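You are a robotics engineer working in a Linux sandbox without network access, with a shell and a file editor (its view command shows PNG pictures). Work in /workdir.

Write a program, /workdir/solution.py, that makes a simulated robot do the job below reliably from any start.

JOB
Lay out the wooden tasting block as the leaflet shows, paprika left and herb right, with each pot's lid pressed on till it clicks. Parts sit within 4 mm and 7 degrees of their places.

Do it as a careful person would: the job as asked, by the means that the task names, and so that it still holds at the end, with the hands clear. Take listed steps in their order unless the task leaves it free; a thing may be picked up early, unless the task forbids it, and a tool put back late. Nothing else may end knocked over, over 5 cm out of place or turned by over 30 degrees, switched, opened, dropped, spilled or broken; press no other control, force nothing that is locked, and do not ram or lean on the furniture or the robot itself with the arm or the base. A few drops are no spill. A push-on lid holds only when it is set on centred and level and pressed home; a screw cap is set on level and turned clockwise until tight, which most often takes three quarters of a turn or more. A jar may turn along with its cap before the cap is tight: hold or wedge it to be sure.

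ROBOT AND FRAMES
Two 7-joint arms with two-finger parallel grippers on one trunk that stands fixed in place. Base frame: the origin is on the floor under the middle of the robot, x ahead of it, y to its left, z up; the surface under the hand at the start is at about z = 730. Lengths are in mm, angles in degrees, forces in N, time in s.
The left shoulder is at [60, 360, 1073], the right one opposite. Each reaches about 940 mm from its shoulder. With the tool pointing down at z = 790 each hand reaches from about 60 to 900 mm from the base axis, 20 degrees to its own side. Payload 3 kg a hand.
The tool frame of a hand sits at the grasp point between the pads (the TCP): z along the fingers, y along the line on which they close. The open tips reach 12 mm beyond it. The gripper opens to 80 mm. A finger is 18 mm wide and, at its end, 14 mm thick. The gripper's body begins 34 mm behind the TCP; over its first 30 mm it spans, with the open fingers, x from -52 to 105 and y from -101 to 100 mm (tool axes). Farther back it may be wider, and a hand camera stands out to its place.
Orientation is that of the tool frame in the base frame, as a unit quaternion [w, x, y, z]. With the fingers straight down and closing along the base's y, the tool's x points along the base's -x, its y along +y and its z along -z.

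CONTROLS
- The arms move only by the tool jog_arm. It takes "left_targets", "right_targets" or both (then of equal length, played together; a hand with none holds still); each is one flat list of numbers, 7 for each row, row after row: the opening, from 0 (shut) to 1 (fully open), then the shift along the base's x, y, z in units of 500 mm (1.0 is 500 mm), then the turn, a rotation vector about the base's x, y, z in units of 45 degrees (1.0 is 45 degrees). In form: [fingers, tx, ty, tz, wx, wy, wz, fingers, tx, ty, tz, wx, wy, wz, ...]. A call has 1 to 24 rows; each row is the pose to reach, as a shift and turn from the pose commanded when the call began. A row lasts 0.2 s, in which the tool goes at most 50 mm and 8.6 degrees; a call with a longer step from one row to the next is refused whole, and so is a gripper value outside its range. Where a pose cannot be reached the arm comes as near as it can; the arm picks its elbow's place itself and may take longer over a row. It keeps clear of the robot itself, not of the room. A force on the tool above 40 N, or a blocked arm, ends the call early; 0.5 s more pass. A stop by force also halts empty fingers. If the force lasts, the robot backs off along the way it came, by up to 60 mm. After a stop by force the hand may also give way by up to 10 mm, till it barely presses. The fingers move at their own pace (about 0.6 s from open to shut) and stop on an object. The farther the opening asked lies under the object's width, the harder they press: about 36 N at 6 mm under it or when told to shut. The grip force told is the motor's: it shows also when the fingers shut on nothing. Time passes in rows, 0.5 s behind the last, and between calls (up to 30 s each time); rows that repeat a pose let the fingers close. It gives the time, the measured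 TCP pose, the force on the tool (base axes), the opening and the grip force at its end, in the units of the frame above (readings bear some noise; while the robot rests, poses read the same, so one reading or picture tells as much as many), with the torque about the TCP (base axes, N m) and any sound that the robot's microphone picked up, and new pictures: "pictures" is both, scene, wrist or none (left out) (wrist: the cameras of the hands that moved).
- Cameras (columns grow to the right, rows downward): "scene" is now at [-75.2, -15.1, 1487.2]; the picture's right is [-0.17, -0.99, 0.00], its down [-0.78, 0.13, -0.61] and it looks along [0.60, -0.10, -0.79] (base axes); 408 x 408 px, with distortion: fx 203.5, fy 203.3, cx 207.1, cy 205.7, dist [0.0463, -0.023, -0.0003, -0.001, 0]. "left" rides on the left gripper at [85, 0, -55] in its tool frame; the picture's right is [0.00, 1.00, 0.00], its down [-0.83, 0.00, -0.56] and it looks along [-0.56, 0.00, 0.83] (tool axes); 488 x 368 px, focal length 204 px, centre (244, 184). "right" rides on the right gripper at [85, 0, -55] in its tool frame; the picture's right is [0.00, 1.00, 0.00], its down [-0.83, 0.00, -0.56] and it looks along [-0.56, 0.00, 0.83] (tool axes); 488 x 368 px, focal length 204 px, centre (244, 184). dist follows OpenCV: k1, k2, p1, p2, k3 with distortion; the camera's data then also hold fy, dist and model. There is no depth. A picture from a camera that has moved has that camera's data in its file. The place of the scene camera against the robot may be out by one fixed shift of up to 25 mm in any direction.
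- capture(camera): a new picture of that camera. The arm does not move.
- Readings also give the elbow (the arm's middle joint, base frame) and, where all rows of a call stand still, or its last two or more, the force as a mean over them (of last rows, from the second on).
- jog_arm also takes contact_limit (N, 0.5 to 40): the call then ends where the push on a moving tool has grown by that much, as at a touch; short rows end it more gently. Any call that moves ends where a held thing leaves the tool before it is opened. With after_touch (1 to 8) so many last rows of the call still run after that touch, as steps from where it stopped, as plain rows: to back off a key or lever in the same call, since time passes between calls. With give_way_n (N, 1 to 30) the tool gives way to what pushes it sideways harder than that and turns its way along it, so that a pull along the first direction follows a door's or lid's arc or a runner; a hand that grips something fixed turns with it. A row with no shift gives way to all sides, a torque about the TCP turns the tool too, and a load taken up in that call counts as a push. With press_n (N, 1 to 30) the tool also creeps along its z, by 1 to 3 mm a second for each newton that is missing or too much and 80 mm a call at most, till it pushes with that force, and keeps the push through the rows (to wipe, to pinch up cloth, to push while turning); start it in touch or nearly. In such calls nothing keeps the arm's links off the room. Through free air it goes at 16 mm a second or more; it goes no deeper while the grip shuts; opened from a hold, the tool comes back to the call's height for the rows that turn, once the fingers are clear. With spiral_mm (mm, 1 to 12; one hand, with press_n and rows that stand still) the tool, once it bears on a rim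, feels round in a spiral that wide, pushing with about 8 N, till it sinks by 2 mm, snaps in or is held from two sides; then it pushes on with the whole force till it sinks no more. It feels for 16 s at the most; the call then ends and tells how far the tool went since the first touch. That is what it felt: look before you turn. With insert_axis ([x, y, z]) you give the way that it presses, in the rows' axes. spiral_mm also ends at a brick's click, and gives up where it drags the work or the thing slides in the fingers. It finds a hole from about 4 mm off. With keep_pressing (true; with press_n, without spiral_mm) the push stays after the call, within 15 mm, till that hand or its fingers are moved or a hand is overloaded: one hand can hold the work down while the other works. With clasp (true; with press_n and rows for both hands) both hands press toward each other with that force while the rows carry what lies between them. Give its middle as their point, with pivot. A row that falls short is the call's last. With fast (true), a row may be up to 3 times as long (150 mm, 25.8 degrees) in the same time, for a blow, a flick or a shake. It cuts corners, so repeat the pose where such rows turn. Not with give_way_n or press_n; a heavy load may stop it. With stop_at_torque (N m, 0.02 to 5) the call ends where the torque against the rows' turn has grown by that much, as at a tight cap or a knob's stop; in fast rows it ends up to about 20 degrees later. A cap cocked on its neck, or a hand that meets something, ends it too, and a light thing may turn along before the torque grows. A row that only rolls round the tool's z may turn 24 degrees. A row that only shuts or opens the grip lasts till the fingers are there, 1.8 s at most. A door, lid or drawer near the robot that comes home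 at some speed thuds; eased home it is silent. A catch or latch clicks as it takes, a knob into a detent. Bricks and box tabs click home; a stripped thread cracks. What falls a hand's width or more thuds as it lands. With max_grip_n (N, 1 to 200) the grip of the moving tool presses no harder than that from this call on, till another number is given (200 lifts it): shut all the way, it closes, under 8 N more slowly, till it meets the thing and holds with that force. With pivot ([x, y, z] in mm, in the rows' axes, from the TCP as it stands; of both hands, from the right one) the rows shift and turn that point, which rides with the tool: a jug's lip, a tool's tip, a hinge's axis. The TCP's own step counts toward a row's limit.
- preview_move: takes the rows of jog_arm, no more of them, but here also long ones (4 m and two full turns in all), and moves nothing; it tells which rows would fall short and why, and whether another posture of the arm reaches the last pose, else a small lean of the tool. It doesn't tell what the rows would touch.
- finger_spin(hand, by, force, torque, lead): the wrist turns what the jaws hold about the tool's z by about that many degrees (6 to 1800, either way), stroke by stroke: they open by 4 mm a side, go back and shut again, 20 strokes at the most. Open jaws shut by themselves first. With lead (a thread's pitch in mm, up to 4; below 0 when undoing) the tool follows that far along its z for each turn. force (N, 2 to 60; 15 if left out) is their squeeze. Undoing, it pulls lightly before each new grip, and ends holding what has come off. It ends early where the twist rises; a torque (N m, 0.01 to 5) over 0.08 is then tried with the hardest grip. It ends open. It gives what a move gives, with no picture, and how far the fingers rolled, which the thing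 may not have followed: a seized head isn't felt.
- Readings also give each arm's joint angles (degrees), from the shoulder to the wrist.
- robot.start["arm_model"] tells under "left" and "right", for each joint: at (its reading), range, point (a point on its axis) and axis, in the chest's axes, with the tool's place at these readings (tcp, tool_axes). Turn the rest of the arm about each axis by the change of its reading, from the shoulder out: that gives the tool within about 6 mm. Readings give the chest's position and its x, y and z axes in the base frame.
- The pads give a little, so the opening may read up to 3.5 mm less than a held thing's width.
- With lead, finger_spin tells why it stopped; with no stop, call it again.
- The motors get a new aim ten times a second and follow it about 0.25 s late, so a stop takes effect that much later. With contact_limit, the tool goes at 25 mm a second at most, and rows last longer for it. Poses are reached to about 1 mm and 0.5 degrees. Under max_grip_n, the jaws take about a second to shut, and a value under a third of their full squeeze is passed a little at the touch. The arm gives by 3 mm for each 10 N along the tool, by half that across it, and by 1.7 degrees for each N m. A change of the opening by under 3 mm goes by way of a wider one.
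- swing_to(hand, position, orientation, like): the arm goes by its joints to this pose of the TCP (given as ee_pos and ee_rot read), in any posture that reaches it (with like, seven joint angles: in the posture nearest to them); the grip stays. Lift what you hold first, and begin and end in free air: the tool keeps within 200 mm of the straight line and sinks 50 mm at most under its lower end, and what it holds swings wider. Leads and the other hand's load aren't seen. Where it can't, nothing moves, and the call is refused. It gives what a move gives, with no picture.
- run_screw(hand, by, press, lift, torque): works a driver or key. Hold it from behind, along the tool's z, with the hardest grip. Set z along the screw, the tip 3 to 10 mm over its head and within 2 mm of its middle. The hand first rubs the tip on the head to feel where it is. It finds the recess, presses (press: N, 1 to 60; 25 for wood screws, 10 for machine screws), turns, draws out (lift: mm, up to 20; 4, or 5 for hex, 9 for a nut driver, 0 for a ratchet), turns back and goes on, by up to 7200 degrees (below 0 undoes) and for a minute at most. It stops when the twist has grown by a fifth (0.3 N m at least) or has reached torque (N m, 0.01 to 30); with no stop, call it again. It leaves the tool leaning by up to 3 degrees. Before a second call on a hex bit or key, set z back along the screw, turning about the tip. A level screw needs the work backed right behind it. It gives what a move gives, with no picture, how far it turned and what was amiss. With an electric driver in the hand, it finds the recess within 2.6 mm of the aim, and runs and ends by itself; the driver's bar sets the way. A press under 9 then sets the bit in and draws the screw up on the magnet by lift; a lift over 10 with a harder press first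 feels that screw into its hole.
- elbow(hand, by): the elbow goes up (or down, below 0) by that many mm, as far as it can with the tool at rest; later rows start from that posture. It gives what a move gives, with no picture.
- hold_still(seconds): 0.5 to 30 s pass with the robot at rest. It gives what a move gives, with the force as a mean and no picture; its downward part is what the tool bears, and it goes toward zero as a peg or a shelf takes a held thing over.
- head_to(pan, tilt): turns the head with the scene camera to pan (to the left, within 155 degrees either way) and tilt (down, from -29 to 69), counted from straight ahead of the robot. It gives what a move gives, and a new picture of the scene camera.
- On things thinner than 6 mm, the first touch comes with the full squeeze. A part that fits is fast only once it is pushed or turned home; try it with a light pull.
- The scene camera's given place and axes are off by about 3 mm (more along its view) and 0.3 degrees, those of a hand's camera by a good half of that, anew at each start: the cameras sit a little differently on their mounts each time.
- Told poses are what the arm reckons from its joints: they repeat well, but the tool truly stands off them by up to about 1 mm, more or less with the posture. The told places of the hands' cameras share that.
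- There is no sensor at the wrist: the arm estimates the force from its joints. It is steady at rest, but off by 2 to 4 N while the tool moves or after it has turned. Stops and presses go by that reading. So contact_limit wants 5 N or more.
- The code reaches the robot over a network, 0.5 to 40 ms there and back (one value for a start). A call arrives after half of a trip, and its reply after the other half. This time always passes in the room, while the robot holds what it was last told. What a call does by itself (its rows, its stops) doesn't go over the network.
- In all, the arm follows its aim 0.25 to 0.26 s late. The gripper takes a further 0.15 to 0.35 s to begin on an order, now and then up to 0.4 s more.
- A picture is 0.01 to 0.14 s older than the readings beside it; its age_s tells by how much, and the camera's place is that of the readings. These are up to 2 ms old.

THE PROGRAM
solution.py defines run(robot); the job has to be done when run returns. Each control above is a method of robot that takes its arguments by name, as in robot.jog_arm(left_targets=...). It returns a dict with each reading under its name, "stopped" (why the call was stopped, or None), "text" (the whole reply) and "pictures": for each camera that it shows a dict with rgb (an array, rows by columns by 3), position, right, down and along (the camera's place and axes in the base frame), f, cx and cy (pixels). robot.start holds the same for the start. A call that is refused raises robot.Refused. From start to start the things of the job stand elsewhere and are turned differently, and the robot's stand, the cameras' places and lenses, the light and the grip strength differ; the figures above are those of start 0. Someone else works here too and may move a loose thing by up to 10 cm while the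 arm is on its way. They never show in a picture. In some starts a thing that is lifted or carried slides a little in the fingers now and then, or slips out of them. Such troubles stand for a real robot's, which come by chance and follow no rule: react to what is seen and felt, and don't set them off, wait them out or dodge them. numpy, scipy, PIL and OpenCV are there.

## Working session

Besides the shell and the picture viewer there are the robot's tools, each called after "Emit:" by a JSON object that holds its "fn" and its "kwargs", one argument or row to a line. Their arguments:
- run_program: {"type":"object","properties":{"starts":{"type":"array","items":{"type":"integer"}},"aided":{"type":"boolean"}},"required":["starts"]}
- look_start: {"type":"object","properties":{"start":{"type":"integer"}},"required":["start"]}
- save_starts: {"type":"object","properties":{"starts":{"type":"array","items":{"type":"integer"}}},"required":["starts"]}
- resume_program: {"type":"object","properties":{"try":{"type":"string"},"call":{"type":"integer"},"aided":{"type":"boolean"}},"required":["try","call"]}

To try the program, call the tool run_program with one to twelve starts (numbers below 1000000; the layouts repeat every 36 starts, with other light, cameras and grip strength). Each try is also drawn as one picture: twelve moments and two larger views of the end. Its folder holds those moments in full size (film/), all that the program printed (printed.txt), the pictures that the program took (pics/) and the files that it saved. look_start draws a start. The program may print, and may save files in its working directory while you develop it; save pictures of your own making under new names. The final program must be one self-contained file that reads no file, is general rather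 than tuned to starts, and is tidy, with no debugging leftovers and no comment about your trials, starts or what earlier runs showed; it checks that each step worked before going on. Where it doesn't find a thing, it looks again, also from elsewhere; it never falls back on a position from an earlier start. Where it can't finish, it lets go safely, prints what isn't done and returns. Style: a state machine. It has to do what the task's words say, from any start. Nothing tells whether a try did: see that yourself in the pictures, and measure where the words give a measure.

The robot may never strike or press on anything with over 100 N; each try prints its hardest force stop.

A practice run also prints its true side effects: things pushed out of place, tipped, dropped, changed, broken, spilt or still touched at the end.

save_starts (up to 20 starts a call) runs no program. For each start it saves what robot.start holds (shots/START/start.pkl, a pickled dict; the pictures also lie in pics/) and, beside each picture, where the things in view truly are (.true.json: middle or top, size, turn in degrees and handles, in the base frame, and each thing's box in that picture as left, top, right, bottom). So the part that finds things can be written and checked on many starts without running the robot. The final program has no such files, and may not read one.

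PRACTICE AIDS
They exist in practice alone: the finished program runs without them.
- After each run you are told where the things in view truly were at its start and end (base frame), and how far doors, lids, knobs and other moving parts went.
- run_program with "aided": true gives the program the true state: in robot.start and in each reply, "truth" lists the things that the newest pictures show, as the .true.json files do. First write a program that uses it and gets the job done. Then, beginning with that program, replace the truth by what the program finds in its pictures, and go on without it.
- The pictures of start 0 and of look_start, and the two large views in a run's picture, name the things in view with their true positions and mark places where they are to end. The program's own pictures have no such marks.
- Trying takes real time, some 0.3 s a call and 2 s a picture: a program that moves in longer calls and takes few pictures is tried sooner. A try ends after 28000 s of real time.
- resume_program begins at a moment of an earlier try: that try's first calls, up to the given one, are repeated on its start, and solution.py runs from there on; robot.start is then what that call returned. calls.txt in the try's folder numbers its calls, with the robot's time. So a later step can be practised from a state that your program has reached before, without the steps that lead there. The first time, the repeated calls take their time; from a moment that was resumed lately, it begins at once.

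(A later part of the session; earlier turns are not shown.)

```bash
cd /workdir; cat src/d_vision.py
```

```text
from a_geometry import *

UP = np.array([0, 0, 1.0])
GREY, BLUE, NOT_WOOD = np.full(3, 1 / 3), np.array([0, 0, 1.0]), np.array([-0.3, 0, 1.0])
NOT_FLAVOUR = {"paprika": np.array([-0.75, 1.0, 0]), "herb": np.array([1.0, -0.7, 0])}


@dataclass
class Edges:
    """Points on a thing's edges, in its frame. Each has the directions along and across the edge, the normal of
    a face that must be turned to the camera for it to show, and a mix of colours that rises across it."""
    points: np.ndarray
    along: np.ndarray
    across: np.ndarray
    facing: np.ndarray
    mix: np.ndarray

    def __post_init__(self):
        for name, values in vars(self).items():
            setattr(self, name, np.broadcast_to(values, self.points.shape))

    def __add__(self, other):
        return Edges(*map(np.vstack, zip(vars(self).values(), vars(other).values())))

    def __getitem__(self, chosen):
        return Edges(*(values[chosen] for values in vars(self).values()))

    def moved(self, pose):
        directions = (values @ pose[:3, :3].T for values in (self.along, self.across, self.facing))
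        return Edges(apply(pose, self.points), *directions, self.mix)


def circle(x, y, z, diameter, mix=GREY):
    angles = np.linspace(0, 2 * np.pi, int(np.clip(1.1 * diameter, 16, 44)), endpoint=False)
    outward = np.c_[np.cos(angles), np.sin(angles), np.zeros_like(angles)]
    return Edges(outward * diameter / 2 + [x, y, z], np.cross(UP, outward), outward, UP, mix)


def rectangle(x, y, width, length, spacing, mix=GREY):
    points, outward = [], []
    for normal, depth, breadth in ((np.array([1.0, 0, 0]), width, length), (np.array([0, 1.0, 0]), length, width)):
        count = int((breadth - 3) / spacing) + 1
        for side in (normal, -normal):
            for offset in (np.arange(count) - (count - 1) / 2) * spacing:
                points.append(np.array([x, y, 0]) + side * depth / 2 + np.cross(UP, side) * offset)
                outward.append(side)
    return Edges(np.array(points), np.cross(UP, outward), np.array(outward), UP, mix)


@dataclass
class Looks:
    """How a thing shows: the edges on its top that give it away, more that help to measure it, and the
    turn after which its top looks the same."""
    top: Edges
    edges: Edges
    symmetry: float


def slab_looks(size, openings, mix, symmetry):
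    """Dark openings, and an outline: the top's where the wall is turned away, the foot's where the wall shows."""
    top = rectangle(0, 0, *size[:2], 5, mix)
    foot = top.moved(shift(z=-size[2]))
    outline = replace(top, facing=-top.across) + replace(foot, facing=foot.across)
    holes = [circle(x, y, 0, width) if width == length else rectangle(x, y, width, length, 5 if length > 20 else 2)
             for x, y, width, length in openings]
    rims = [replace(hole, facing=0.2 * UP - hole.across) if width > 20 else hole
            for hole, (_, _, width, _) in zip(holes, openings)]
    return Looks(sum(holes, top), sum(rims, outline), symmetry)


def pot_looks():
    """The dip inside its white rim, and the coloured band round the wall."""
    dip, upper, lower = circle(0, 0, 38, 39.5, BLUE), circle(0, 0, 28, 43.6, BLUE), circle(0, 0, 18, 43.6, BLUE)
    band = replace(upper, across=UP, facing=upper.across) + replace(lower, across=-UP, facing=lower.across)
    return Looks(dip, dip + band, 0)


def lid_looks(mix):
    """The top edge where the wall is turned away, and the foot where the wall shows."""
    top, foot = circle(0, 0, 11.5, 50, mix), circle(0, 0, 0, 51, mix)
    return Looks(top, replace(top, facing=-top.across) + replace(foot, facing=foot.across), 0)


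LOOKS = {
    ("board", None): Looks(*[rectangle(0, 0, *BOARD_SIZE, 12, -NOT_WOOD)] * 2, 180),
    ("block", None): slab_looks(BLOCK_SIZE, [(side * x, *rest) for x, *rest in sum(BLOCK_OPENINGS.values(), [])
                                             for side in (-1, 1)], NOT_WOOD, 360),
    ("holder", None): slab_looks(HOLDER_SIZE, sum(HOLDER_OPENINGS.values(), []), GREY, 360),
    **{("pot", flavour): pot_looks() for flavour in FLAVOURS},
    **{("lid", flavour): lid_looks(NOT_FLAVOUR[flavour]) for flavour in FLAVOURS},
}


def nudge(values):
    """A shift and a turn, given as six numbers, as a pose."""
    pose = shift(*values[:3])
    pose[:3, :3] = Rotation.from_rotvec(values[3:6], degrees=True).as_matrix()
    return pose


def tint_distances(rgb):
    """For each tint, how many pixels it is from anywhere in the picture to the nearest pixel of that tint.
    The bluest of the pale pixels are the board's, and give the picture's colour cast."""
    colours = cv2.GaussianBlur(rgb, (0, 0), 0.6) + 10
    level, ratios = colours.mean(2), np.log(colours[..., [0, 2]] / colours[..., 1:2])
    white = (level > 60) & (colours.max(2) < 250) & (np.abs(ratios[..., 0] - 0.04) < 0.14) & (ratios[..., 1] > -0.26)
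    cast, bright = 0.0, 255.0
    if white.any():
        blueness = ratios[white] @ [-1, 1]
        cast = np.median(ratios[white][blueness >= np.percentile(blueness, 70)], 0)
        bright = np.percentile(level[white], 90)
    red, blue = np.moveaxis(ratios - cast, -1, 0)
    neutral = (np.abs(red) < 0.12) & (np.abs(blue) < 0.16)
    paprika = (red > 0.3) & (blue < -0.35) & (red - 0.35 * blue > 0.55)
    masks = {"paprika": paprika, "herb": (red < 0.05) & (red + blue < -0.3),
             "wood": (red > 0.08) & (blue < -0.15) & ~paprika,
             "dark": neutral & (level < 0.6 * bright), "white": neutral & (level > 0.35 * bright)}
    return {tint: cv2.distanceTransform((~mask).astype(np.uint8), cv2.DIST_L2, 3) for tint, mask in masks.items()}


class View:
    """A picture of a hand's camera. A solid is a box that hides things: its pose, low corner and high corner."""

    def __init__(self, picture, arm, solids):
        self.rgb = picture["rgb"].astype(np.float32)
        self.tints = tint_distances(self.rgb)
        self.focal, self.centre = picture["f"], np.array([picture["cx"], picture["cy"]]) - 0.5
        axes = Rotation.from_matrix(np.c_[picture["right"], picture["down"], picture["along"]])
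        self.pose = arm.bias @ nudge(np.r_[picture["position"], axes.as_rotvec(degrees=True)]) @ arm.mount
        self.arm, self.solids = arm, solids

    @property
    def eye(self):
        return self.pose[:3, 3]

    def remounted(self, mount, bias=np.eye(4)):
        view = copy(self)
        view.pose = bias @ self.pose @ mount
        return view

    def project(self, points):
        local = (points - self.eye) @ self.pose[:3, :3]
        return local[..., :2] / np.maximum(local[..., 2:], 1e-3) * self.focal + self.centre

    def sample(self, pixels):
        """The colours at a grid of pixel positions."""
        return cv2.remap(self.rgb, pixels.astype(np.float32), None, cv2.INTER_CUBIC, borderMode=cv2.BORDER_REPLICATE)

    def tint_gaps(self, points, tint):
        """How far, in mm across the line of sight, each point is from anything of this tint."""
        height, width = self.rgb.shape[:2]
        pixels = np.round(self.project(points)).astype(int)
        gaps = self.tints[tint][pixels[..., 1].clip(0, height - 1), pixels[..., 0].clip(0, width - 1)]
        return gaps * ((points - self.eye) @ self.pose[:3, 2]) / self.focal

    def first_hits(self, rays, solids):
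        """How many times its own length each ray goes from the eye till it enters a solid."""
        hits = np.full(len(rays), np.inf)
        for pose, low, high in solids:
            eye, local = apply(inverse(pose), self.eye), rays @ pose[:3, :3] + 1e-9
            a, b = (low - eye) / local, (high - eye) / local
            enters, leaves = np.minimum(a, b).max(1), np.maximum(a, b).min(1)
            hits = np.where((enters <= leaves) & (leaves >= 0), np.minimum(hits, enters), hits)
        return hits

    def depths(self, solids):
        """A picture of how far along the line of sight the nearest solid is."""
        height, width = self.rgb.shape[:2]
        pixels = np.stack(np.meshgrid(np.arange(0.5, width, 2), np.arange(0.5, height, 2)), -1)
        rays = np.dstack([(pixels - self.centre) / self.focal, np.ones(pixels.shape[:2])]) @ self.pose[:3, :3].T
        hits = self.first_hits(rays.reshape(-1, 3), solids).reshape(pixels.shape[:2])
        return cv2.resize(hits.astype(np.float32), (width, height), interpolation=cv2.INTER_NEAREST)

    def sees(self, points, solids=()):
        pixels = self.project(points)
        seen = ((pixels > 4) & (pixels < np.array(self.rgb.shape[1::-1]) - 5)).all(1)
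        seen[seen] = self.first_hits(points[seen] - self.eye, [*self.solids, *solids]) > 1
        return seen

    def showing(self, edges, solids):
        return ((edges.facing * unit(self.eye - edges.points)).sum(1) > 0.03) & self.sees(edges.points, solids)

    def trace(self, edges, reach):
        """Look across each edge point, in quarters of a pixel out to reach: where it lies, the direction across,
        and how clearly the colours step up at each place (1 is just clear)."""
        pixels = self.project(edges.points)
        along = unit(self.project(edges.points + 0.1 * edges.along) - pixels)
        normals = along[:, ::-1] * [1, -1]
        normals *= np.sign(((self.project(edges.points + 0.1 * edges.across) - pixels) * normals).sum(1))[:, None]
        lines = pixels[:, None] + np.arange(-reach - 4, reach + 4.1, 0.25)[:, None] * normals[:, None]
        colours = sum(self.sample(lines + side * along[:, None]) for side in (-1, 0, 1)) / 3
        profiles = (colours * edges.mix[:, None]).sum(2)
        steps = gaussian_filter1d(profiles, 2.5, order=1) - 0.7 * gaussian_filter1d(profiles, 7, order=1).clip(0)
        level = gaussian_filter1d(colours.mean(2), 12)
        return pixels, normals, (4 * steps / (0.8 + 0.02 * level))[:, 16:-16]


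@dataclass
class Fit:
    """A thing's pose as the pictures show it. Of the edge points that should show, so many (count) and such
    a share (support) were found, and such a share in the last view; doubt is the uncertainty of its place."""
    pose: np.ndarray
    mount: np.ndarray
    count: int = 0
    support: float = 0.0
    last_support: float = 0.0
    doubt: float = np.inf


class Sighting:
    """The edges of a thing that some views should show, traced in their pictures."""

    def __init__(self, looks, pose, views, solids, reach):
        self.pose, self.views = pose, views
        edges = looks.edges.moved(pose)
        showing = [view.showing(edges, solids) for view in views]
        self.points = [looks.edges.points[chosen] for chosen in showing]
        traces = [view.trace(edges[chosen], reach) for view, chosen in zip(views, showing) if chosen.any()]
        nothing = np.zeros((0, 2)), np.zeros((0, 2)), np.zeros((0, int(8 * reach) + 1))
        self.pixels, self.normals, self.steps = map(np.vstack, zip(nothing, *traces))

    def slopes(self, count):
        """How far each point goes across its edge as the thing (six numbers) and the camera (six more) move."""
        columns = []
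        for step in np.eye(12)[:count] * 1e-3:
            pixels = np.vstack([view.remounted(nudge(step[6:])).project(apply(self.pose @ nudge(step), points))
                                for view, points in zip(self.views, self.points)])
            columns.append(((pixels - self.pixels) * self.normals).sum(1) / 1e-3)
        return np.stack(columns, 1)

    def peaks(self):
        """For each point, how far away the clearest step lies, and whether it is clear."""
        rows, places = np.arange(len(self.steps)), self.steps[:, 1:-1].argmax(1) + 1
        before, peak, after = (self.steps[rows, places + step] for step in (-1, 0, 1))
        places = places + 0.5 * np.clip((before - after) / (before - 2 * peak + after - 1e-9), -1, 1)
        return (places - self.steps.shape[1] // 2) / 4, peak >= np.maximum(np.maximum(before, after), 1)


def align(looks, pose, views, solids):
    """Of all poses within some millimetres and degrees, the one at which most edges are met."""
    sighting = Sighting(looks, pose, views, solids, 16)
    shifts, yaws = np.linspace(-9, 9, 25), np.linspace(-3, 3, 13) if looks.symmetry else [0.0]
    moves = np.stack(np.meshgrid(shifts, shifts, 0, 0, 0, yaws), -1).reshape(-1, 6).astype(np.float32)
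    scores = -0.05 * (moves[:, :2] ** 2).sum(1) - 0.3 * moves[:, 5] ** 2
    for slopes, steps in zip(sighting.slopes(6).astype(np.float32), sighting.steps):
        worth = np.r_[0, np.log(maximum_filter1d(steps, 3).clip(0.7, 8) / 0.7), 0]
        scores += worth.take((moves @ slopes * 4 + len(worth) / 2).astype(int), mode="clip")
    return pose @ nudge(moves[scores.argmax()])


ON_LEVEL = (6.0, 6.0, 0.01, 0.01, 0.01, 3.0)
MOUNT_PLAY = (1.5, 1.5, 3.0, 0.25, 0.25, 0.25)


def fit(looks, pose, views, solids=(), freedom=ON_LEVEL, reaches=(2, 1.5, 1.5)):
    """Move a pose until the thing's edges lie on those in the views. The freedom tells how far it is likely
    to be off; six more numbers let the camera move on its mount as well."""
    spread, start = np.array(freedom), align(looks, pose, views, solids)
    values = np.zeros(12)
    for reach in reaches:
        sighting = Sighting(looks, start @ nudge(values), [view.remounted(nudge(values[6:])) for view in views],
                            solids, reach)
        (misses, clear), slopes = sighting.peaks(), sighting.slopes(len(spread))
        if not clear.any():
            return Fit(pose, np.eye(4))
        for width in reach * np.array([1, 0.7, 0.5, 0.4, 0.4]):
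            weights = clear / (1 + (misses / width) ** 2) ** 2
            information = slopes.T @ (slopes * weights[:, None]) + np.diag(spread ** -2.0)
            step = np.linalg.solve(information, slopes.T @ (weights * misses) - values[:len(spread)] / spread ** 2)
            values[:len(spread)] += step
            misses = misses - slopes @ step
    met = clear & (np.abs(misses) < np.maximum(0.8, 0.6 * np.linalg.norm(slopes[:, :3], axis=1)))
    last = met[len(met) - len(sighting.points[-1]):]
    doubt = np.sqrt(np.linalg.eigvalsh(np.linalg.inv(information)[:2, :2]).max())
    return Fit(start @ nudge(values), nudge(values[6:]), met.sum(), met.mean(), last.sum() / max(len(last), 1), doubt)


def search(looks, views, foot, area, count):
    """The likeliest poses of a thing at the height foot, within an area (low and high corner), from above."""
    top = looks.top
    cell = max(2.5, np.linalg.norm(top.points[:, :2], axis=1).max() / 45)
    radius = int(np.linalg.norm(top.points[:, :2], axis=1).max() / cell) + 2
    xs, ys = (np.arange(low - radius * cell, high + radius * cell, cell) for low, high in zip(*area))
    grid = np.stack(np.meshgrid(xs, ys, foot + top.points[0, 2], indexing="ij"), -1)[:, :, 0]
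    rises, seen_by = np.zeros((2, len(xs), len(ys)), np.float32), 0
    for view in views:
        seen = view.sees(grid.reshape(-1, 3)).reshape(grid.shape[:2])
        seen = cv2.erode(seen.astype(np.uint8), np.ones((3, 3), np.uint8))
        colours = cv2.GaussianBlur(view.sample(view.project(grid)), (0, 0), 0.8)
        rise = np.array(np.gradient(colours @ top.mix[0])) / (10 + colours.mean(2))
        rises += seen * rise / (np.linalg.norm(rise, axis=0) + 0.05)
        seen_by = seen_by + seen
    rises /= np.maximum(seen_by, 1) ** 0.75
    best, best_yaw = np.full(grid.shape[:2], -np.inf), np.zeros(grid.shape[:2])
    for yaw in np.arange(0, looks.symmetry or 1, 2.5):
        edges, kernels = top.moved(turn("z", yaw)), np.zeros((2, 2 * radius + 1, 2 * radius + 1), np.float32)
        rows, columns = np.round(edges.points[:, :2] / cell).astype(int).T + radius
        np.add.at(kernels, (slice(None), rows, columns), edges.across[:, :2].T)
        scores = sum(cv2.filter2D(*pair, borderType=cv2.BORDER_CONSTANT) for pair in zip(rises, (-1, -1), kernels))
        best, best_yaw = np.maximum(best, scores), np.where(scores > best, yaw, best_yaw)
    peaks = np.argwhere(best == maximum_filter(best, 9))
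    peaks = peaks[((peaks >= radius) & (peaks < np.array(best.shape) - radius)).all(1)]
    peaks = peaks[np.argsort(-best[tuple(peaks.T)])[:count]]
    return [planar(xs[i], ys[j], foot, best_yaw[i, j]) for i, j in peaks]


def box_patches(low, high, spacing):
    """Small patches that cover a box, face by face: their middles, and their normals, as long as they are large."""
    cell = (high - low) / np.maximum(1, np.round((high - low) / spacing))
    for axis, normal in enumerate(np.eye(3) * cell.prod() / cell):
        for side, level in ((-1, low[axis]), (1, high[axis])):
            ticks = [[level] if i == axis else np.arange(low[i] + cell[i] / 2, high[i], cell[i]) for i in range(3)]
            yield np.stack(np.meshgrid(*ticks), -1).reshape(-1, 3), side * normal


def drum_patches(radius, height, spacing):
    """The same for an upright cylinder."""
    outward, levels = circle(0, 0, 0, 2 * radius).across, round(height / spacing)
    for level in (np.arange(levels) + 0.5) * height / levels:
        yield outward * radius + level * UP, outward * 2 * np.pi * radius / len(outward) * height / levels
    for middles, normal in box_patches(np.array([-radius, -radius, 0]), np.array([radius, radius, height]), spacing):
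        if normal[2]:
            yield middles[np.linalg.norm(middles[:, :2], axis=1) < radius], normal


def surface(kind, spacing):
    """A part's patches, and which of them have its tint: of a pot, only the dip and the band."""
    faces = drum_patches(RADIUS[kind], HEIGHT[kind], spacing) if kind in ROUND else (
        face for box in np.array(SHAPES[kind], float) for face in box_patches(*box, spacing))
    middles, normals = map(np.vstack, zip(*(np.broadcast_arrays(*face) for face in faces)))
    dip = (normals[:, 2] > 0) & (np.linalg.norm(middles[:, :2], axis=1) < 19.75)
    return middles - UP * HEIGHT[kind] / 2, normals, dip | (np.abs(middles[:, 2] - 23) < 5) | (kind != "pot")


def spoon_streaks(rgb):
    """How much yellower and paler each pixel is than its surroundings, as a spoon is on other wood."""
    colours, streaks = np.log(cv2.GaussianBlur(rgb, (0, 0), 1.3) + 6), 0.0
    disc = cv2.getStructuringElement(cv2.MORPH_ELLIPSE, (27, 27))
    for mix, floor in (([-1, 2, -1], -np.inf), ([0, 0.15, 0], 0.0)):
        values = colours @ np.float32(mix)
        around = cv2.medianBlur((280 * values + 20).clip(0, 255).round().astype(np.uint8), 41) / 280 - 20 / 280
        streaks += np.maximum(values - np.maximum(around, cv2.morphologyEx(values, cv2.MORPH_OPEN, disc)), floor)
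    return streaks


class Silhouettes:
    """Finds a part that lies any way up, as the pose in which it rests on the ground and covers most of its
    tint and least of anything else. Where solids of the same tint (alike) show, the tint tells little."""

    def __init__(self, kind, tint, views, solids, alike, ground):
        self.kind, self.views, self.ground = kind, views, ground
        self.middle = shift(z=HEIGHT[kind] / 2)
        self.depths = [view.depths([*view.solids, *solids]) for view in views]
        self.evidence = []
        for view, depths in zip(views, self.depths):
            tinted = cv2.morphologyEx((view.tints[tint] == 0).astype(np.uint8), cv2.MORPH_CLOSE, np.ones((5, 5)))
            explained = cv2.dilate((view.depths(alike) < depths + 1).astype(np.uint8), np.ones((7, 7)))
            doubtful = 0.3 if kind in THIN else 0.1
            if tint == "wood":
                inner = cv2.erode(tinted, np.ones((7, 7)))
                doubtful = inner * np.clip(15 * spoon_streaks(view.rgb) - 0.3, -0.5, 0.8)
            worth = np.where(tinted, np.where(explained, doubtful, 1.0), -1.0)
            self.evidence.append(cv2.GaussianBlur(worth.astype(np.float32), (0, 0), 1.0))
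        self.random = np.random.default_rng(0)

    def readings(self, points):
        """For each view, what it tells of a grid of points, and whether they are in sight."""
        for view, depths, evidence in zip(self.views, self.depths, self.evidence):
            pixels = view.project(points).astype(np.float32)
            seen = (points - view.eye) @ view.pose[:3, 2] < cv2.remap(depths, pixels, None, cv2.INTER_NEAREST) + 2
            yield view, cv2.remap(evidence, pixels, None, cv2.INTER_LINEAR) * seen, seen

    def rate(self, centres, turns, spacing):
        """For each pose, the evidence that the part would cover, and the size of all that it would tint."""
        middles, normals, tinted = surface(self.kind, spacing)
        axes = turns.as_matrix().transpose(0, 2, 1)
        points, normals = middles @ axes + centres[:, None], normals @ axes
        worth = size = 0.0
        for view, evidence, seen in self.readings(points):
            rays = view.eye - points
            sizes = (normals * rays).sum(2).clip(0) / (rays ** 2).sum(2) ** 1.5
            worth = worth + (sizes * np.where(tinted, evidence, -evidence.clip(0))).sum(1)
            size = size + (sizes * seen) @ tinted
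        hovering = (points[:, ::5, 2] - self.ground(points[:, ::5])).min(1)
        return worth - size * (hovering - 2).clip(0, 20) / 20, size

    def split(self, poses):
        middles = np.array(poses) @ self.middle
        return middles[:, :3, 3], Rotation.from_matrix(middles[:, :3, :3])

    def evolve(self, centres, turns, spread):
        """Keep the best poses and try others near them, ever nearer; gives the best one."""
        for step in np.geomspace(spread, 0.25, int(8 * np.log(4 * spread))):
            worth, _ = self.rate(centres, turns, max(2.5, min(6.0, 3 * step)))
            parents = np.repeat(np.argsort(-worth)[:max(6, int(8 * step))], 20)
            changes = self.random.normal(0, step, (len(parents), 6)) * self.random.random((len(parents), 6))
            changes[::20] = 0
            centres = centres[parents] + changes[:, :3]
            turns = Rotation.from_rotvec(3 * changes[:, 3:], degrees=True) * turns[parents]
        return nudge(np.r_[centres[0], turns[0].as_rotvec(degrees=True)]) @ inverse(self.middle)

    def search(self, area, likely):
        """Start from places in an area (low and high corner) at which all views show the tint, and try the best
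        pose turned end for end and sideways too. One of the likely poses is preferred if it does nearly as well.
        Gives the pose and how well it fits."""
        places = self.random.uniform([*area[0], TABLE_Z], [*area[1], TABLE_Z + 100], (1000, 500, 3))
        _, evidence, seen = zip(*self.readings(places))
        chances = (np.sum(evidence, 0) / (np.sum(seen, 0) + 1)).ravel()
        centres = np.repeat(places.reshape(-1, 3)[np.argsort(-chances)[:600]], 10, 0)
        turns = Rotation.from_quat(self.random.normal(size=(len(centres), 4)))
        middles, _, tinted = surface(self.kind, 4.0)
        rough = self.evolve(centres - turns.apply(self.random.choice(middles[tinted], len(centres))), turns, 8.0)
        variants = [rough @ self.middle @ turn("x" if self.kind == "cracker" else "y", angle) @ inverse(self.middle)
                    for angle in range(0, 360, 90)]
        poses = [self.evolve(*self.split([variant]), 4.0) for variant in variants] + likely
        worth, size = self.rate(*self.split(poses), 2.5)
        best = np.argmax(worth * np.where(np.arange(len(poses)) < len(variants), 0.8, 1.0))
        return poses[best], worth[best] / (size[best] + 0.005)
```

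```bash
cd /workdir; cat src/e_scene.py
```

```text
from b_motion import *
from d_vision import *


def patch(width, length, z, spacing):
    xs, ys = (np.linspace(-side / 2, side / 2, int(side / spacing) + 1) for side in (width, length))
    return np.stack(np.meshgrid(xs, ys, z), -1).reshape(-1, 3)


# Points at which a thing has its own tint, which is its flavour where no other is named.
SKIN = {"board": patch(680, 280, 0, 30), "block": patch(245, 135, 0, 15), "holder": patch(160, 65, 0, 10),
        "pot": patch(24, 24, HEIGHT["pot"], 4), "lid": np.vstack([cylinder_points(r, 10, 10) for r in (8, 15, 22)]),
        "cracker": np.vstack([patch(0, 48, 66, 2), *(patch(0, 52, z, 52) for z in range(36, 64, 4))]),
        "sign": POINTS["sign"][::2], "spoon": POINTS["spoon"][::2]}
TINT = {"board": "white", "block": "wood", "holder": "dark", "spoon": "wood"}
TABLE_AREA = (380.0, -650.0), (1000.0, 400.0)
MAY_LEAN = (6.0, 6.0, 6.0, 15.0, 15.0, 3.0)


@dataclass(eq=False)
class Thing:
    """A thing, with its pose in the frame of what carries it: another thing, a hand, or nothing."""
    kind: str
    flavour: str | None
    local: np.ndarray
    carrier: object = None
    lost: bool = False
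    clicked: bool = False
    tumbled: bool = False

    def __str__(self):
        return f"{self.flavour or ''} {self.kind}".strip()

    @property
    def pose(self):
        return self.local if self.carrier is None else self.carrier.pose @ self.local

    def set_pose(self, pose):
        self.local = pose if self.carrier is None else inverse(self.carrier.pose) @ pose

    def put_on(self, carrier, local):
        self.carrier, self.local = carrier, local

    def let_go(self):
        self.put_on(None, self.pose)
        self.lost = self.tumbled = True

    @property
    def held(self):
        return isinstance(self.carrier, Arm)

    @property
    def astray(self):
        """Whether this is a thin part that is neither seated nor held, or a round one that has toppled."""
        return self.carrier is None and (self.kind in THIN or lean_of(self.pose) > 30)

    @property
    def middle(self):
        return self.pose @ shift(z=HEIGHT.get(self.kind, 0.0) / 2)

    @property
    def tint(self):
        return TINT.get(self.kind, self.flavour)

    @property
    def looks(self):
        return LOOKS[self.kind, self.flavour]

    @property
    def solids(self):
        margin = 2.5 * (self.kind in THIN + ROUND)
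        return [(self.pose, np.array(low) - margin, np.array(high) + margin) for low, high in BOXES[self.kind]]


def area_around(pose, reach):
    return pose[:2, 3] - reach, pose[:2, 3] + reach


def spun_level(pose):
    """A pose, spun about its z axis by the least that makes its x axis level."""
    return pose @ turn("z", wrap(2 * np.degrees(np.arctan2(-pose[2, 0], pose[2, 1]))) / 2)


def likeliest(thing, pose):
    """Of the poses in which a part looks the same, the likeliest one. The top of a cracker or lid is its higher
    end or, where it lies flat, the end that is farther from where its foot was. A spoon lies on its bowl's flat."""
    if thing.kind in ("cracker", "lid"):
        ends = pose, pose @ overturned(thing.kind)
        pose = min(ends, key=lean_of if abs(pose[2, 2]) > 0.45 else lambda end: np.linalg.norm((end - thing.pose)[:2, 3]))
    if thing.kind in ROUND or thing.kind == "spoon" and lean_of(pose) > 50:
        return spun_level(pose)
    return min(pose, pose @ turn("z", 180), key=lambda front: np.linalg.norm(rotation_between(thing.pose, front)))


class Scene:
    """What is known of the things on the table."""

    def __init__(self):
        self.things = []
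        self.board = self.block = None

    def all(self, kind):
        return [thing for thing in self.things if thing.kind == kind]

    def others(self, *left_out):
        return [thing for thing in self.things if not (thing.lost or thing.held or thing in left_out)]

    def solids(self, thing):
        """What may hide a thing."""
        below = [thing.carrier] if thing.kind == "lid" else []
        return [solid for other in self.others(thing, *below) for solid in other.solids]

    def obstacles(self, *left_out):
        return np.vstack([apply(thing.pose, POINTS[thing.kind]) for thing in self.others(*left_out)])

    @property
    def board_solid(self):
        return self.board.pose, *slab_box((*BOARD_SIZE, BOARD_Z - TABLE_Z))

    def ground(self, points, *left_out):
        """The height of the highest thing at each point, as seen from above."""
        heights = np.full(points.shape[:-1], TABLE_Z)
        for pose, low, high in [self.board_solid] + [solid for thing in self.others(*left_out) for solid in thing.solids]:
            if lean_of(pose) < 20:
                x, y = np.moveaxis((points[..., :2] - pose[:2, 3]) @ pose[:2, :2], -1, 0)
                over = (low[0] < x) & (x < high[0]) & (low[1] < y) & (y < high[1])
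                heights = np.maximum(heights, over * (pose[2, 3] + high[2]))
        return heights

    def inside_board(self, pose):
        """How far a place lies inside the board's edge."""
        return (np.array(BOARD_SIZE) / 2 - np.abs(apply(inverse(self.board.pose), pose[:3, 3])[:2])).min()

    def share(self, thing, views, tint=None):
        """The share of a thing that has the right tint, of all that is in sight and not before its like."""
        tint = tint or thing.tint
        if tint is None:
            return max(self.share(thing, views, flavour) for flavour in FLAVOURS)
        points, matches = apply(thing.pose, SKIN[thing.kind]), []
        alike = [solid for other in self.others(thing) if other.tint == tint and other.kind in THIN + ROUND
                 for solid in other.solids] if thing.kind in THIN else []
        for view in views:
            seen = view.sees(points, self.solids(thing)) & view.sees(points + 90 * unit(points - view.eye), alike)
            matches += list(view.tint_gaps(points[seen], tint) < 2.5)
        return np.mean(matches) if len(matches) >= 10 else 0.0

    def try_at(self, thing, pose, views):
        """Fit a thing near a pose and leave it there; gives the fit, and the share of it that has the right tint."""
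        thing.set_pose(pose)
        solids = self.solids(thing)
        best = fit(thing.looks, pose, views, solids, MAY_LEAN if lean_of(pose) > 5 else ON_LEVEL)
        if thing.kind == "lid" and thing.carrier is None and best.support < 0.8:
            leaning = fit(thing.looks, best.pose, views, solids, MAY_LEAN, reaches=(8, 6, 4, 3, 2, 1.5, 1.5))
            best = leaning if leaning.support > best.support + 0.15 and leaning.pose[2, 3] > TABLE_Z - 3 else best
        thing.set_pose(best.pose)
        return best, self.share(thing, views) * (best.count >= 15)

    def measure(self, thing, views):
        """Refine the pose of a thing that should be about where it was; tells whether it is."""
        before = thing.pose
        least_support, most_doubt = (0.4, 2.5) if thing.kind in ROUND else (0.5, 1.0)
        for recent in (views, views[-1:])[:len(views)]:
            found, share = self.try_at(thing, before, recent)
            if share > 0.35 and min(found.support, found.last_support) > least_support and found.doubt < most_doubt:
                return True
        thing.set_pose(before)
        return False

    def confirm(self, thing, views):
        """Whether a thing is where it is thought to be."""
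        return self.share(thing, views) > 0.25 if thing.kind in THIN or thing.clicked else self.measure(thing, views)

    def stances(self, thing, pose):
        """The poses that a thing may have where it shows from above."""
        if thing.kind in ROUND:
            inside = self.inside_board(pose)
            return [pose] * int(inside > -30) + [shift(z=TABLE_Z - BOARD_Z) @ pose] * int(-130 < inside < -15)
        if thing.kind == "board":
            return [pose if pose[0, 1] > 0 else pose @ turn("z", 180)]
        return [pose, pose @ turn("z", 180)]

    def find(self, thing, views, area):
        """Look for a thing, with what it carries, anywhere in an area; tells whether it was found."""
        before, rated = thing.local, []
        load = [part for part in self.others() if part.carrier is thing]
        foot = {"block": BOARD_Z + BLOCK_SIZE[2], "holder": BOARD_Z + HOLDER_SIZE[2]}.get(thing.kind, BOARD_Z)
        taken = [other.pose for other in self.others(thing) if other.kind in (thing.kind, *ROUND) and other.carrier is None]
        for pose in search(thing.looks, views, foot, area, 2 if thing.kind in ("board", "block") else 8):
            if all(distance(pose, other) > 35 for other in taken):
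                for stance in self.stances(thing, pose):
                    found, share = self.try_at(thing, stance, views)
                    agreement = found.support * share
                    if load and agreement > 0.2:
                        agreement *= np.sqrt(np.mean([self.share(part, views) for part in load]))
                    rated.append((agreement, thing.local))
        agreement, local = max(rated, key=lambda item: item[0], default=(0, None))
        thing.lost = agreement < {"board": 0.2, "lid": 0.55, "pot": 0.3}.get(thing.kind, 0.4)
        thing.local = before if thing.lost else local
        return not thing.lost

    def settle(self, thing, views):
        """Fit a round part level on the ground or, failing that, as it seems to lie; gives the fit's support."""
        pose = thing.pose
        x, y, _ = apply(pose, UP * HEIGHT[thing.kind])
        level = shift(x, y, self.ground(cylinder_points(15, 0, 0) + [x, y, 0], thing).max())
        support = self.try_at(thing, level, views)[0].support if thing.carrier is None and lean_of(pose) < 25 else 0.0
        return support if support > 0.7 else self.try_at(thing, pose, views)[0].support

    def find_again(self, thing, views, places, area):
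        """Look for a lost thing in an area; a part may be seated at one of some places, or lie anyhow.
        It is left at the best guess, and a round one is checked by its edges."""
        if thing.kind not in THIN + ROUND:
            return self.find(thing, views, area)
        table, leaflet = (shift(z=TABLE_Z), *slab_box((4000, 4000, 10))), (self.board.pose @ LEAFLET[0], *LEAFLET[1:])
        alike = [solid for other in self.others(thing) if other.tint == thing.tint for solid in other.solids]
        silhouettes = Silhouettes(thing.kind, thing.tint, views, [table, leaflet, self.board_solid, *self.solids(thing)],
                                  alike + [table] * (thing.tint == "wood"), lambda points: self.ground(points, thing))
        pose, quality = silhouettes.search(area, [place.pose for place in places])
        seat = next((place for place in places if np.allclose(place.pose, pose)), None)
        thing.put_on(*((seat.carrier, seat.local) if seat else (None, likeliest(thing, pose))))
        if thing.kind in ROUND:
            thing.lost = quality * self.settle(thing, views) < 0.2
        else:
            thing.lost = not (self.confirm(thing, views) if seat else quality > 0.35)
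        return not thing.lost

    def add(self, kind, flavour, views):
        """Look for one more thing of the set; a holder comes full, and its parts' tints tell their flavours."""
        thing = Thing(kind, flavour, np.eye(4))
        parts = [Thing(part, None, shift(x, y, -DEPTH[kind]), thing)
                 for part, openings in HOLDER_OPENINGS.items() for x, y, *_ in openings if kind == "holder"]
        self.things += [thing, *parts]
        self.find(thing, views, TABLE_AREA)
        for part in parts:
            if part.kind != "spoon" and not thing.lost:
                part.flavour = max(FLAVOURS, key=lambda tint: self.share(part, views, tint))
            part.lost = thing.lost or self.share(part, views) < 0.25
        return thing

    def find_block(self, views):
        self.things = []
        self.block = self.add("block", None, views)
        return not self.block.lost

    def take_stock(self, views):
        """Look for everything else; tells whether the set is complete."""
        self.things = [self.block]
        self.board = self.add("board", None, views)
        for kind, flavours in (("holder", (None, None)), ("lid", FLAVOURS), ("pot", FLAVOURS)):
            for flavour in flavours:
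                self.add(kind, flavour, views)
        found = Counter((thing.kind, thing.flavour) for thing in self.others())
        return not self.board.lost and all(
            found[kind, flavour] == (3 if kind == "cracker" else 1)
            for kind, flavour in STEPS if kind != "spoon") and found["spoon", None] == 2
```

```bash
cd /workdir; cat src/c_plan.py
```

```text
from e_scene import *

# Per kind: the height of the grasp point over the foot, and the part's width between the pads there.
GRASP_HEIGHT = {"cracker": 59.0, "sign": 56.0, "spoon": 60.0, "pot": 33.0, "lid": 13.5}
GRASP_WIDTH = {"cracker": 3.2, "sign": 4.0, "spoon": 8.0, "pot": 44.0, "lid": 50.5}
# The yaws at which the fingers close on a part's faces; a round part has one on every side.
FACE_YAWS = {"cracker": (90, 270), "sign": (0, 180), "spoon": (0, 180), **dict.fromkeys(ROUND, range(0, 360, 15))}
# Where a part can be pinched as it lies: the point, the part's axis along which the fingers close, the width.
PINCHES = {
    "cracker": [((0, y, z), 0, 3.2) for y in (-18, 0, 18) for z in (10, 18, 33, 49, 57)]
    + [((0, 0, z), 1, 54.0) for z in (12, 18, 33, 49, 55)] + [((0, y, 33.5), 2, 67.0) for y in (-13, 0, 13)],
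    "sign": [((0, 0, z), axis, width) for z in (11, 18, 25) for axis, width in ((0, 14.0), (1, 4.0))]
    + [((x, 0, 52), 1, 4.0) for x in (-13, 0, 13)] + [((0, 0, 52), 0, 42.0), ((0, 0, 32), 2, 64.0)],
    "spoon": [((0, 0, z), 0, 8.0) for z in (12, 20, 30, 44)] + [((0, 0, 69), 0, 20.0)],
    "pot": [((0, 0, 8), 0, 44.0)],
    "lid": [],
}
MEETING_POINT = (520.0, 0.0, 970.0)


@dataclass(eq=False)
class Place:
    """Where a part is to stand, in the frame of the thing that takes it (the board, to set it down a while)."""
    kind: str
    flavour: str | None
    carrier: Thing
    local: np.ndarray

    @property
    def pose(self):
        return self.carrier.pose @ self.local

    @property
    def depth(self):
        return DEPTH.get(self.carrier.kind, 0.0)

    def takes(self, part):
        return part.kind == self.kind and (part.flavour == self.flavour or None in (part.flavour, self.flavour))


def leaflet_places(scene):
    """The places of all parts, in the leaflet's order."""
    places = []
    for kind, flavour in STEPS:
        if kind == "lid":
            pot = next(pot for pot in scene.all("pot") if pot.flavour == flavour)
            places.append(Place(kind, flavour, pot, shift(z=HEIGHT["pot"] - DEPTH["pot"])))
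        else:
            side = -1 if flavour == "paprika" else 1
            places += [Place(kind, flavour, scene.block, shift(side * x, y, -DEPTH["block"]))
                       for x, y, *_ in BLOCK_OPENINGS[kind]]
    return places


@dataclass
class Grasp:
    """The tool's pose in a part's frame, the part's width between the pads, and what the grasp's oddness costs.
    The fingers come wider open by room, and may stop short by slack. Only a plain grasp can put a part in."""
    pose: np.ndarray
    width: float
    cost: float
    plain: bool = True
    room: float = 0.0
    slack: float = 3.5

    @property
    def open_to_take(self):
        return min(80.0, self.width + min(14.0, 3 * self.width) + self.room)

    @property
    def open_to_leave(self):
        return self.width + min(8.0, 2 * self.width)


@dataclass
class Transfer:
    """One hand takes a part to a place, and spins it on the way."""
    cost: float
    arm: Arm = None
    part: Thing = None
    place: Place = None
    grasp: Grasp = None
    spin: float = 0.0

    @property
    def take(self):
        return self.part.pose @ self.grasp.pose

    @property
    def put(self):
        return self.place.pose @ turn("z", self.spin) @ self.grasp.pose

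    @property
    def holding(self):
        return max(1.0, self.grasp.width - 5) < self.arm.opening < self.grasp.width + 2.3


def lifted(pose, height):
    """A tool's pose, moved up in the plane of its pads."""
    return shift(*height * unit(UP - pose[2, 1] * pose[:3, 1])) @ pose


def plain_grasps(kind):
    """Ways to hold an upright part, the plainest first."""
    found, height, width = [], GRASP_HEIGHT[kind], GRASP_WIDTH[kind]
    if kind in ROUND:
        for tilt in (0, 8, -8, 16, -16, 24, -24, 32, -32, 40, -40, 46, -46, 52, -52):
            lean = np.radians(abs(tilt))
            tips = 12 * np.cos(lean) + 9.5 * np.sin(lean) - 12 if kind == "lid" else 0.0
            offsets = [(0, 0), (4, 0)] + [(0, 6)] * (abs(tilt) > 30) + [(4, 6), (5, 9)] * (kind == "pot" and abs(tilt) > 35)
            for up, back in offsets:
                pose = tool_pose((-back * np.sign(tilt), 0, height + tips + up), 0, tilt)
                found.append(Grasp(pose, width, abs(tilt) + 2 * up + 1.5 * back))
    else:
        asides = {"cracker": (0, 12, -12), "sign": (0, 9, -9), "spoon": (0,)}[kind]
        for yaw, tilt, up, aside in product(FACE_YAWS[kind], (0, 8, -8, 16, -16, 23, -23, 30, -30, 36, -36), (0, 4, 8), asides):
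            pose = turn("z", yaw) @ tool_pose((aside, 0, height + up), 0, tilt)
            found.append(Grasp(pose, width, abs(tilt) + 1.5 * up + abs(aside)))
    return sorted(found, key=lambda grasp: grasp.cost)


def takeover_grasps(kind):
    """Ways to take a part from the other hand: by its top, or a thin one by its side or foot, to pass it back."""
    side = 18 * (kind == "cracker")
    tops = [(abs(tilt) + 2 * up, (0, 0, GRASP_HEIGHT[kind] + up), tilt) for tilt in (0, 16, -16, 30, -30) for up in (0, 5)]
    others = [(90, (-side, 0, 13), 90), (100, (0, 0, 8), 180), (110, (-side, 0, 10), 125), (120, (side, 0, 10), -125),
              (130, (-side, 0, 33), 90), (160, (-side, 0, 56), 90), (170, (side, 0, 56), -90)]
    return [Grasp(turn("z", yaw) @ tool_pose(point, 0, tilt), GRASP_WIDTH[kind], cost, abs(tilt) < 90, room=16)
            for cost, point, tilt in tops + others * (kind in THIN) for yaw in FACE_YAWS[kind]]


GRASPS = {kind: plain_grasps(kind) for kind in THIN + ROUND}
TAKEOVERS = {kind: takeover_grasps(kind) for kind in THIN + ROUND}


def pose_cost(arm, pose, opening, obstacles):
    """What it costs to bring the tool down to a pose; infinity where it would not get there untouched."""
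    if arm.kinematics.spare_reach(pose) < 3:
        return np.inf
    fingers, body = gripper_gaps(pose, opening, obstacles, BOARD_Z)
    if fingers < 2 or body < 4:
        return np.inf
    strain = arm.kinematics.strain(pose)
    if strain < np.inf and lean_of(pose) < 155:
        body = min(body, arm.kinematics.wrist_gap(pose, obstacles))
    return np.inf if body < 4 else max(0.0, 4 - fingers) * 2 + max(0.0, 14 - body) * 1.5 + strain


def best_spin(arm, grasp, pose, spins, opening, obstacles):
    """The cheapest of some spins (None for any) that make no difference to a part at a pose, and its cost."""
    ahead = np.degrees(np.arctan2(*(pose[:2, 3] - arm.kinematics.shoulder[:2])[::-1]))
    stride = 5 if lean_of(grasp.pose) < 145 else 15
    spins = spins or [(0.0, ahead - tool_angles(pose @ grasp.pose)[0] + spin) for spin in range(0, 360, stride)]
    best = np.inf, None
    options = [(extra + 0.02 * abs(wrap(tool_angles(pose @ turn("z", spin) @ grasp.pose)[0] - ahead)), spin)
               for extra, spin in spins]
    for extra, spin in sorted(options):
        if extra < best[0]:
            cost = extra + pose_cost(arm, pose @ turn("z", spin) @ grasp.pose, opening, obstacles)
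            if cost < best[0]:
                best = cost, spin
    return best


def near(points, pose):
    return points[np.linalg.norm(points[:, :2] - pose[:2, 3], axis=1) < 330]


def spins_to_take(part):
    """A round part may be taken from any side, but a leaning one only by its two level sides."""
    if part.kind in THIN:
        return [(0.0, 0)]
    downhill = np.degrees(np.arctan2(part.pose[2, 1], part.pose[2, 0]))
    return None if lean_of(part.pose) < 8 else [(0.0, downhill), (0.0, downhill + 180)]


def spins_to_leave(kind):
    return None if kind in ROUND else [(0.0, 0)] + [(40.0, 180)] * (kind == "cracker")


def plan_direct(arms, part, place, obstacles, limit=np.inf):
    """The cheapest way to take a part to a place in one go; one without an arm if none is under the limit."""
    at_start, at_goal = near(obstacles, part.pose), near(obstacles, place.pose)
    best = Transfer(limit)
    for grasp, arm in product(GRASPS[part.kind], arms):
        cost = grasp.cost + 3 * arm.parked
        if cost < best.cost:
            taking, first = best_spin(arm, grasp, part.pose, spins_to_take(part), grasp.open_to_take, at_start)
            if cost + taking < best.cost:
                leaving, last = best_spin(arm, grasp, place.pose, spins_to_leave(part.kind), grasp.open_to_leave, at_goal)
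                if cost + taking + leaving < best.cost:
                    spun = replace(grasp, pose=turn("z", first) @ grasp.pose)
                    best = Transfer(cost + taking + leaving, arm, part, place, spun, last - first)
    return best


def plan_onward(transfers, places, obstacles):
    """The way to the first of some places that a part reaches with the hand and grasp of any of some transfers."""
    for place, transfer in product(places, transfers):
        cost, spin = best_spin(transfer.arm, transfer.grasp, place.pose, spins_to_leave(place.kind),
                               transfer.grasp.open_to_leave, near(obstacles, place.pose))
        if cost < np.inf:
            return replace(transfer, cost=cost, place=place, spin=spin)
    return None


def pinches(part):
    """Ways to pinch a part from above as it lies, each with the pose to which the tool must be free to go.
    From there it feels its way on, so that the tips find the surface under a flat part."""
    for point, axis, width in PINCHES[part.kind]:
        closing = part.pose[:3, axis]
        level = width > 5 and abs(closing[2]) < min(0.75, 10 / width)
        yaw, bank = np.degrees([np.arctan2(-closing[0], closing[1]), 0.0 if level else np.arcsin(closing[2])])
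        for side, tilt, short, room in product((1, -1), (0, 14, -14, 28, -28, 42, -42), (0, 5, 9, 13, 17), (8, 0)):
            if abs(bank) < 50:
                tool = tool_pose(apply(part.pose, point), yaw + 90 * (1 - side), tilt, side * bank)
                cost = 0.6 * abs(tilt) + 0.5 * abs(bank) + short - room
                grasp = inverse(part.pose) @ tool @ shift(z=-min(short, 4))
                yield Grasp(grasp, width, cost, False, room, max(short, 4)), tool @ shift(z=-short)


def takeovers(kind, grasp):
    """The grasps with which the other hand keeps clear of one that holds a part; on a round one they cross."""
    hand = apply(grasp.pose, gripper_points(grasp.open_to_leave))
    for other in TAKEOVERS[kind]:
        _, parallel, alongside = (other.pose[:3, :3] * grasp.pose[:3, :3]).sum(0)
        if alongside < 0.5 and (kind in THIN or abs(parallel) < 0.14):
            if min(gripper_gaps(other.pose, other.open_to_take, hand)) > 6:
                yield other


def plan_pinch(arms, part, place, obstacles, limit):
    """The cheapest way to pick a part up as it lies, for the other hand to take it over."""
    obstacles, own, best = near(obstacles, part.pose), apply(part.pose, POINTS[part.kind]), Transfer(limit)
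    for grasp, free in sorted(pinches(part), key=lambda item: item[0].cost):
        if grasp.cost + 60 >= best.cost:
            break
        path = (lifted(part.pose @ grasp.pose, height) for height in (0, 12, 24, 36))
        if (all(min(gripper_gaps(pose, grasp.open_to_take, own)) > 2.5 for pose in path)
                and gripper_gaps(free, grasp.width, obstacles)[0] > 0.5):
            for arm in arms:
                cost = grasp.cost + 60 + pose_cost(arm, free, grasp.open_to_take, obstacles)
                following = next(takeovers(part.kind, grasp), None) if cost < best.cost else None
                if following and cost + following.cost / 2 < best.cost:
                    best = Transfer(cost + following.cost / 2, arm, part, place, grasp)
    return best


def meeting_pose(*transfers):
    """A pose of a part in free air at which two hands, each from its own side, hold it with ease."""
    turns = Rotation.from_quat(np.random.default_rng(0).normal(size=(6000, 4))).as_matrix()
    awkwardness = 0.0
    for transfer in transfers:
        tools = turns @ transfer.grasp.pose[:3, :3]
        awkwardness += (np.abs(tools[:, 2, 1]) > 0.8) - tools[:, :, 2] @ [0.25, 0.8 * transfer.arm.kinematics.inward, -0.55]
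    for rotation in turns[np.argsort(awkwardness)[:200]]:
        pose = shift(*MEETING_POINT)
        pose[:3, :3] = rotation
        if all(transfer.arm.kinematics.strain(pose @ transfer.grasp.pose @ shift(z=-back)) < 5
               for transfer in transfers for back in (0, 90)):
            return pose
    raise Setback("the hands cannot meet")


def plan_takeover(transfer, arm, places, obstacles):
    """How another hand takes a part over: so that it can put it in one of some places, or else can pass it back."""
    options = [replace(transfer, arm=arm, grasp=grasp) for grasp in takeovers(transfer.part.kind, transfer.grasp)]
    return (plan_onward([option for option in options if option.grasp.plain], places, obstacles)
            or next((option for option in options if not option.grasp.plain), None))


def resting_places(scene, arms, part):
    """Free spots for a part on the board and just before it, first those that both hands reach best."""
    obstacles = scene.obstacles(part)
    spots = [shift(x, y) for x, y, _ in patch(BOARD_SIZE[0] - 80, BOARD_SIZE[1] - 70, 0, 35)]
    spots += [shift(x, -BOARD_SIZE[1] / 2 - 50, TABLE_Z - BOARD_Z) for x in np.linspace(-280, 280, 9)]
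    places = [Place(part.kind, part.flavour, scene.board, spot) for spot in spots]
    places = [place for place in places if np.linalg.norm(obstacles[:, :2] - place.pose[:2, 3], axis=1).min() > 42]
    return sorted(places, key=lambda place: -min(arm.kinematics.spare_reach(tool_pose(place.pose[:3, 3])) for arm in arms))


def plan(scene, arms, part, place):
    """The next transfer that brings a part to its place: straight there, or by way of a rest or the other hand."""
    obstacles = scene.obstacles(part)
    if part.astray:
        floor = patch(170, 170, 0, 4) + part.middle[:3, 3]
        obstacles = np.vstack([obstacles, np.c_[floor[:, :2], scene.ground(floor, part)]])
    upright = lean_of(part.pose) < (50 if part.kind in THIN else 8)
    best = plan_direct(arms, part, place, obstacles) if upright else Transfer(np.inf)
    if part.astray:
        pinch = plan_pinch(arms, part, place, obstacles, best.cost)
        best = pinch if pinch.arm else best
    if part.kind in ROUND and best.cost > 45:
        for rest in resting_places(scene, arms, part)[:16]:
            onward = plan_direct(arms, Thing(part.kind, part.flavour, rest.pose), place, obstacles, best.cost - 25)
            if onward.arm:
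                first = plan_direct(arms, part, rest, obstacles, 2 * (best.cost - 25 - onward.cost))
                if first.arm:
                    best = replace(first, cost=first.cost / 2 + 25 + onward.cost)
    return best
```

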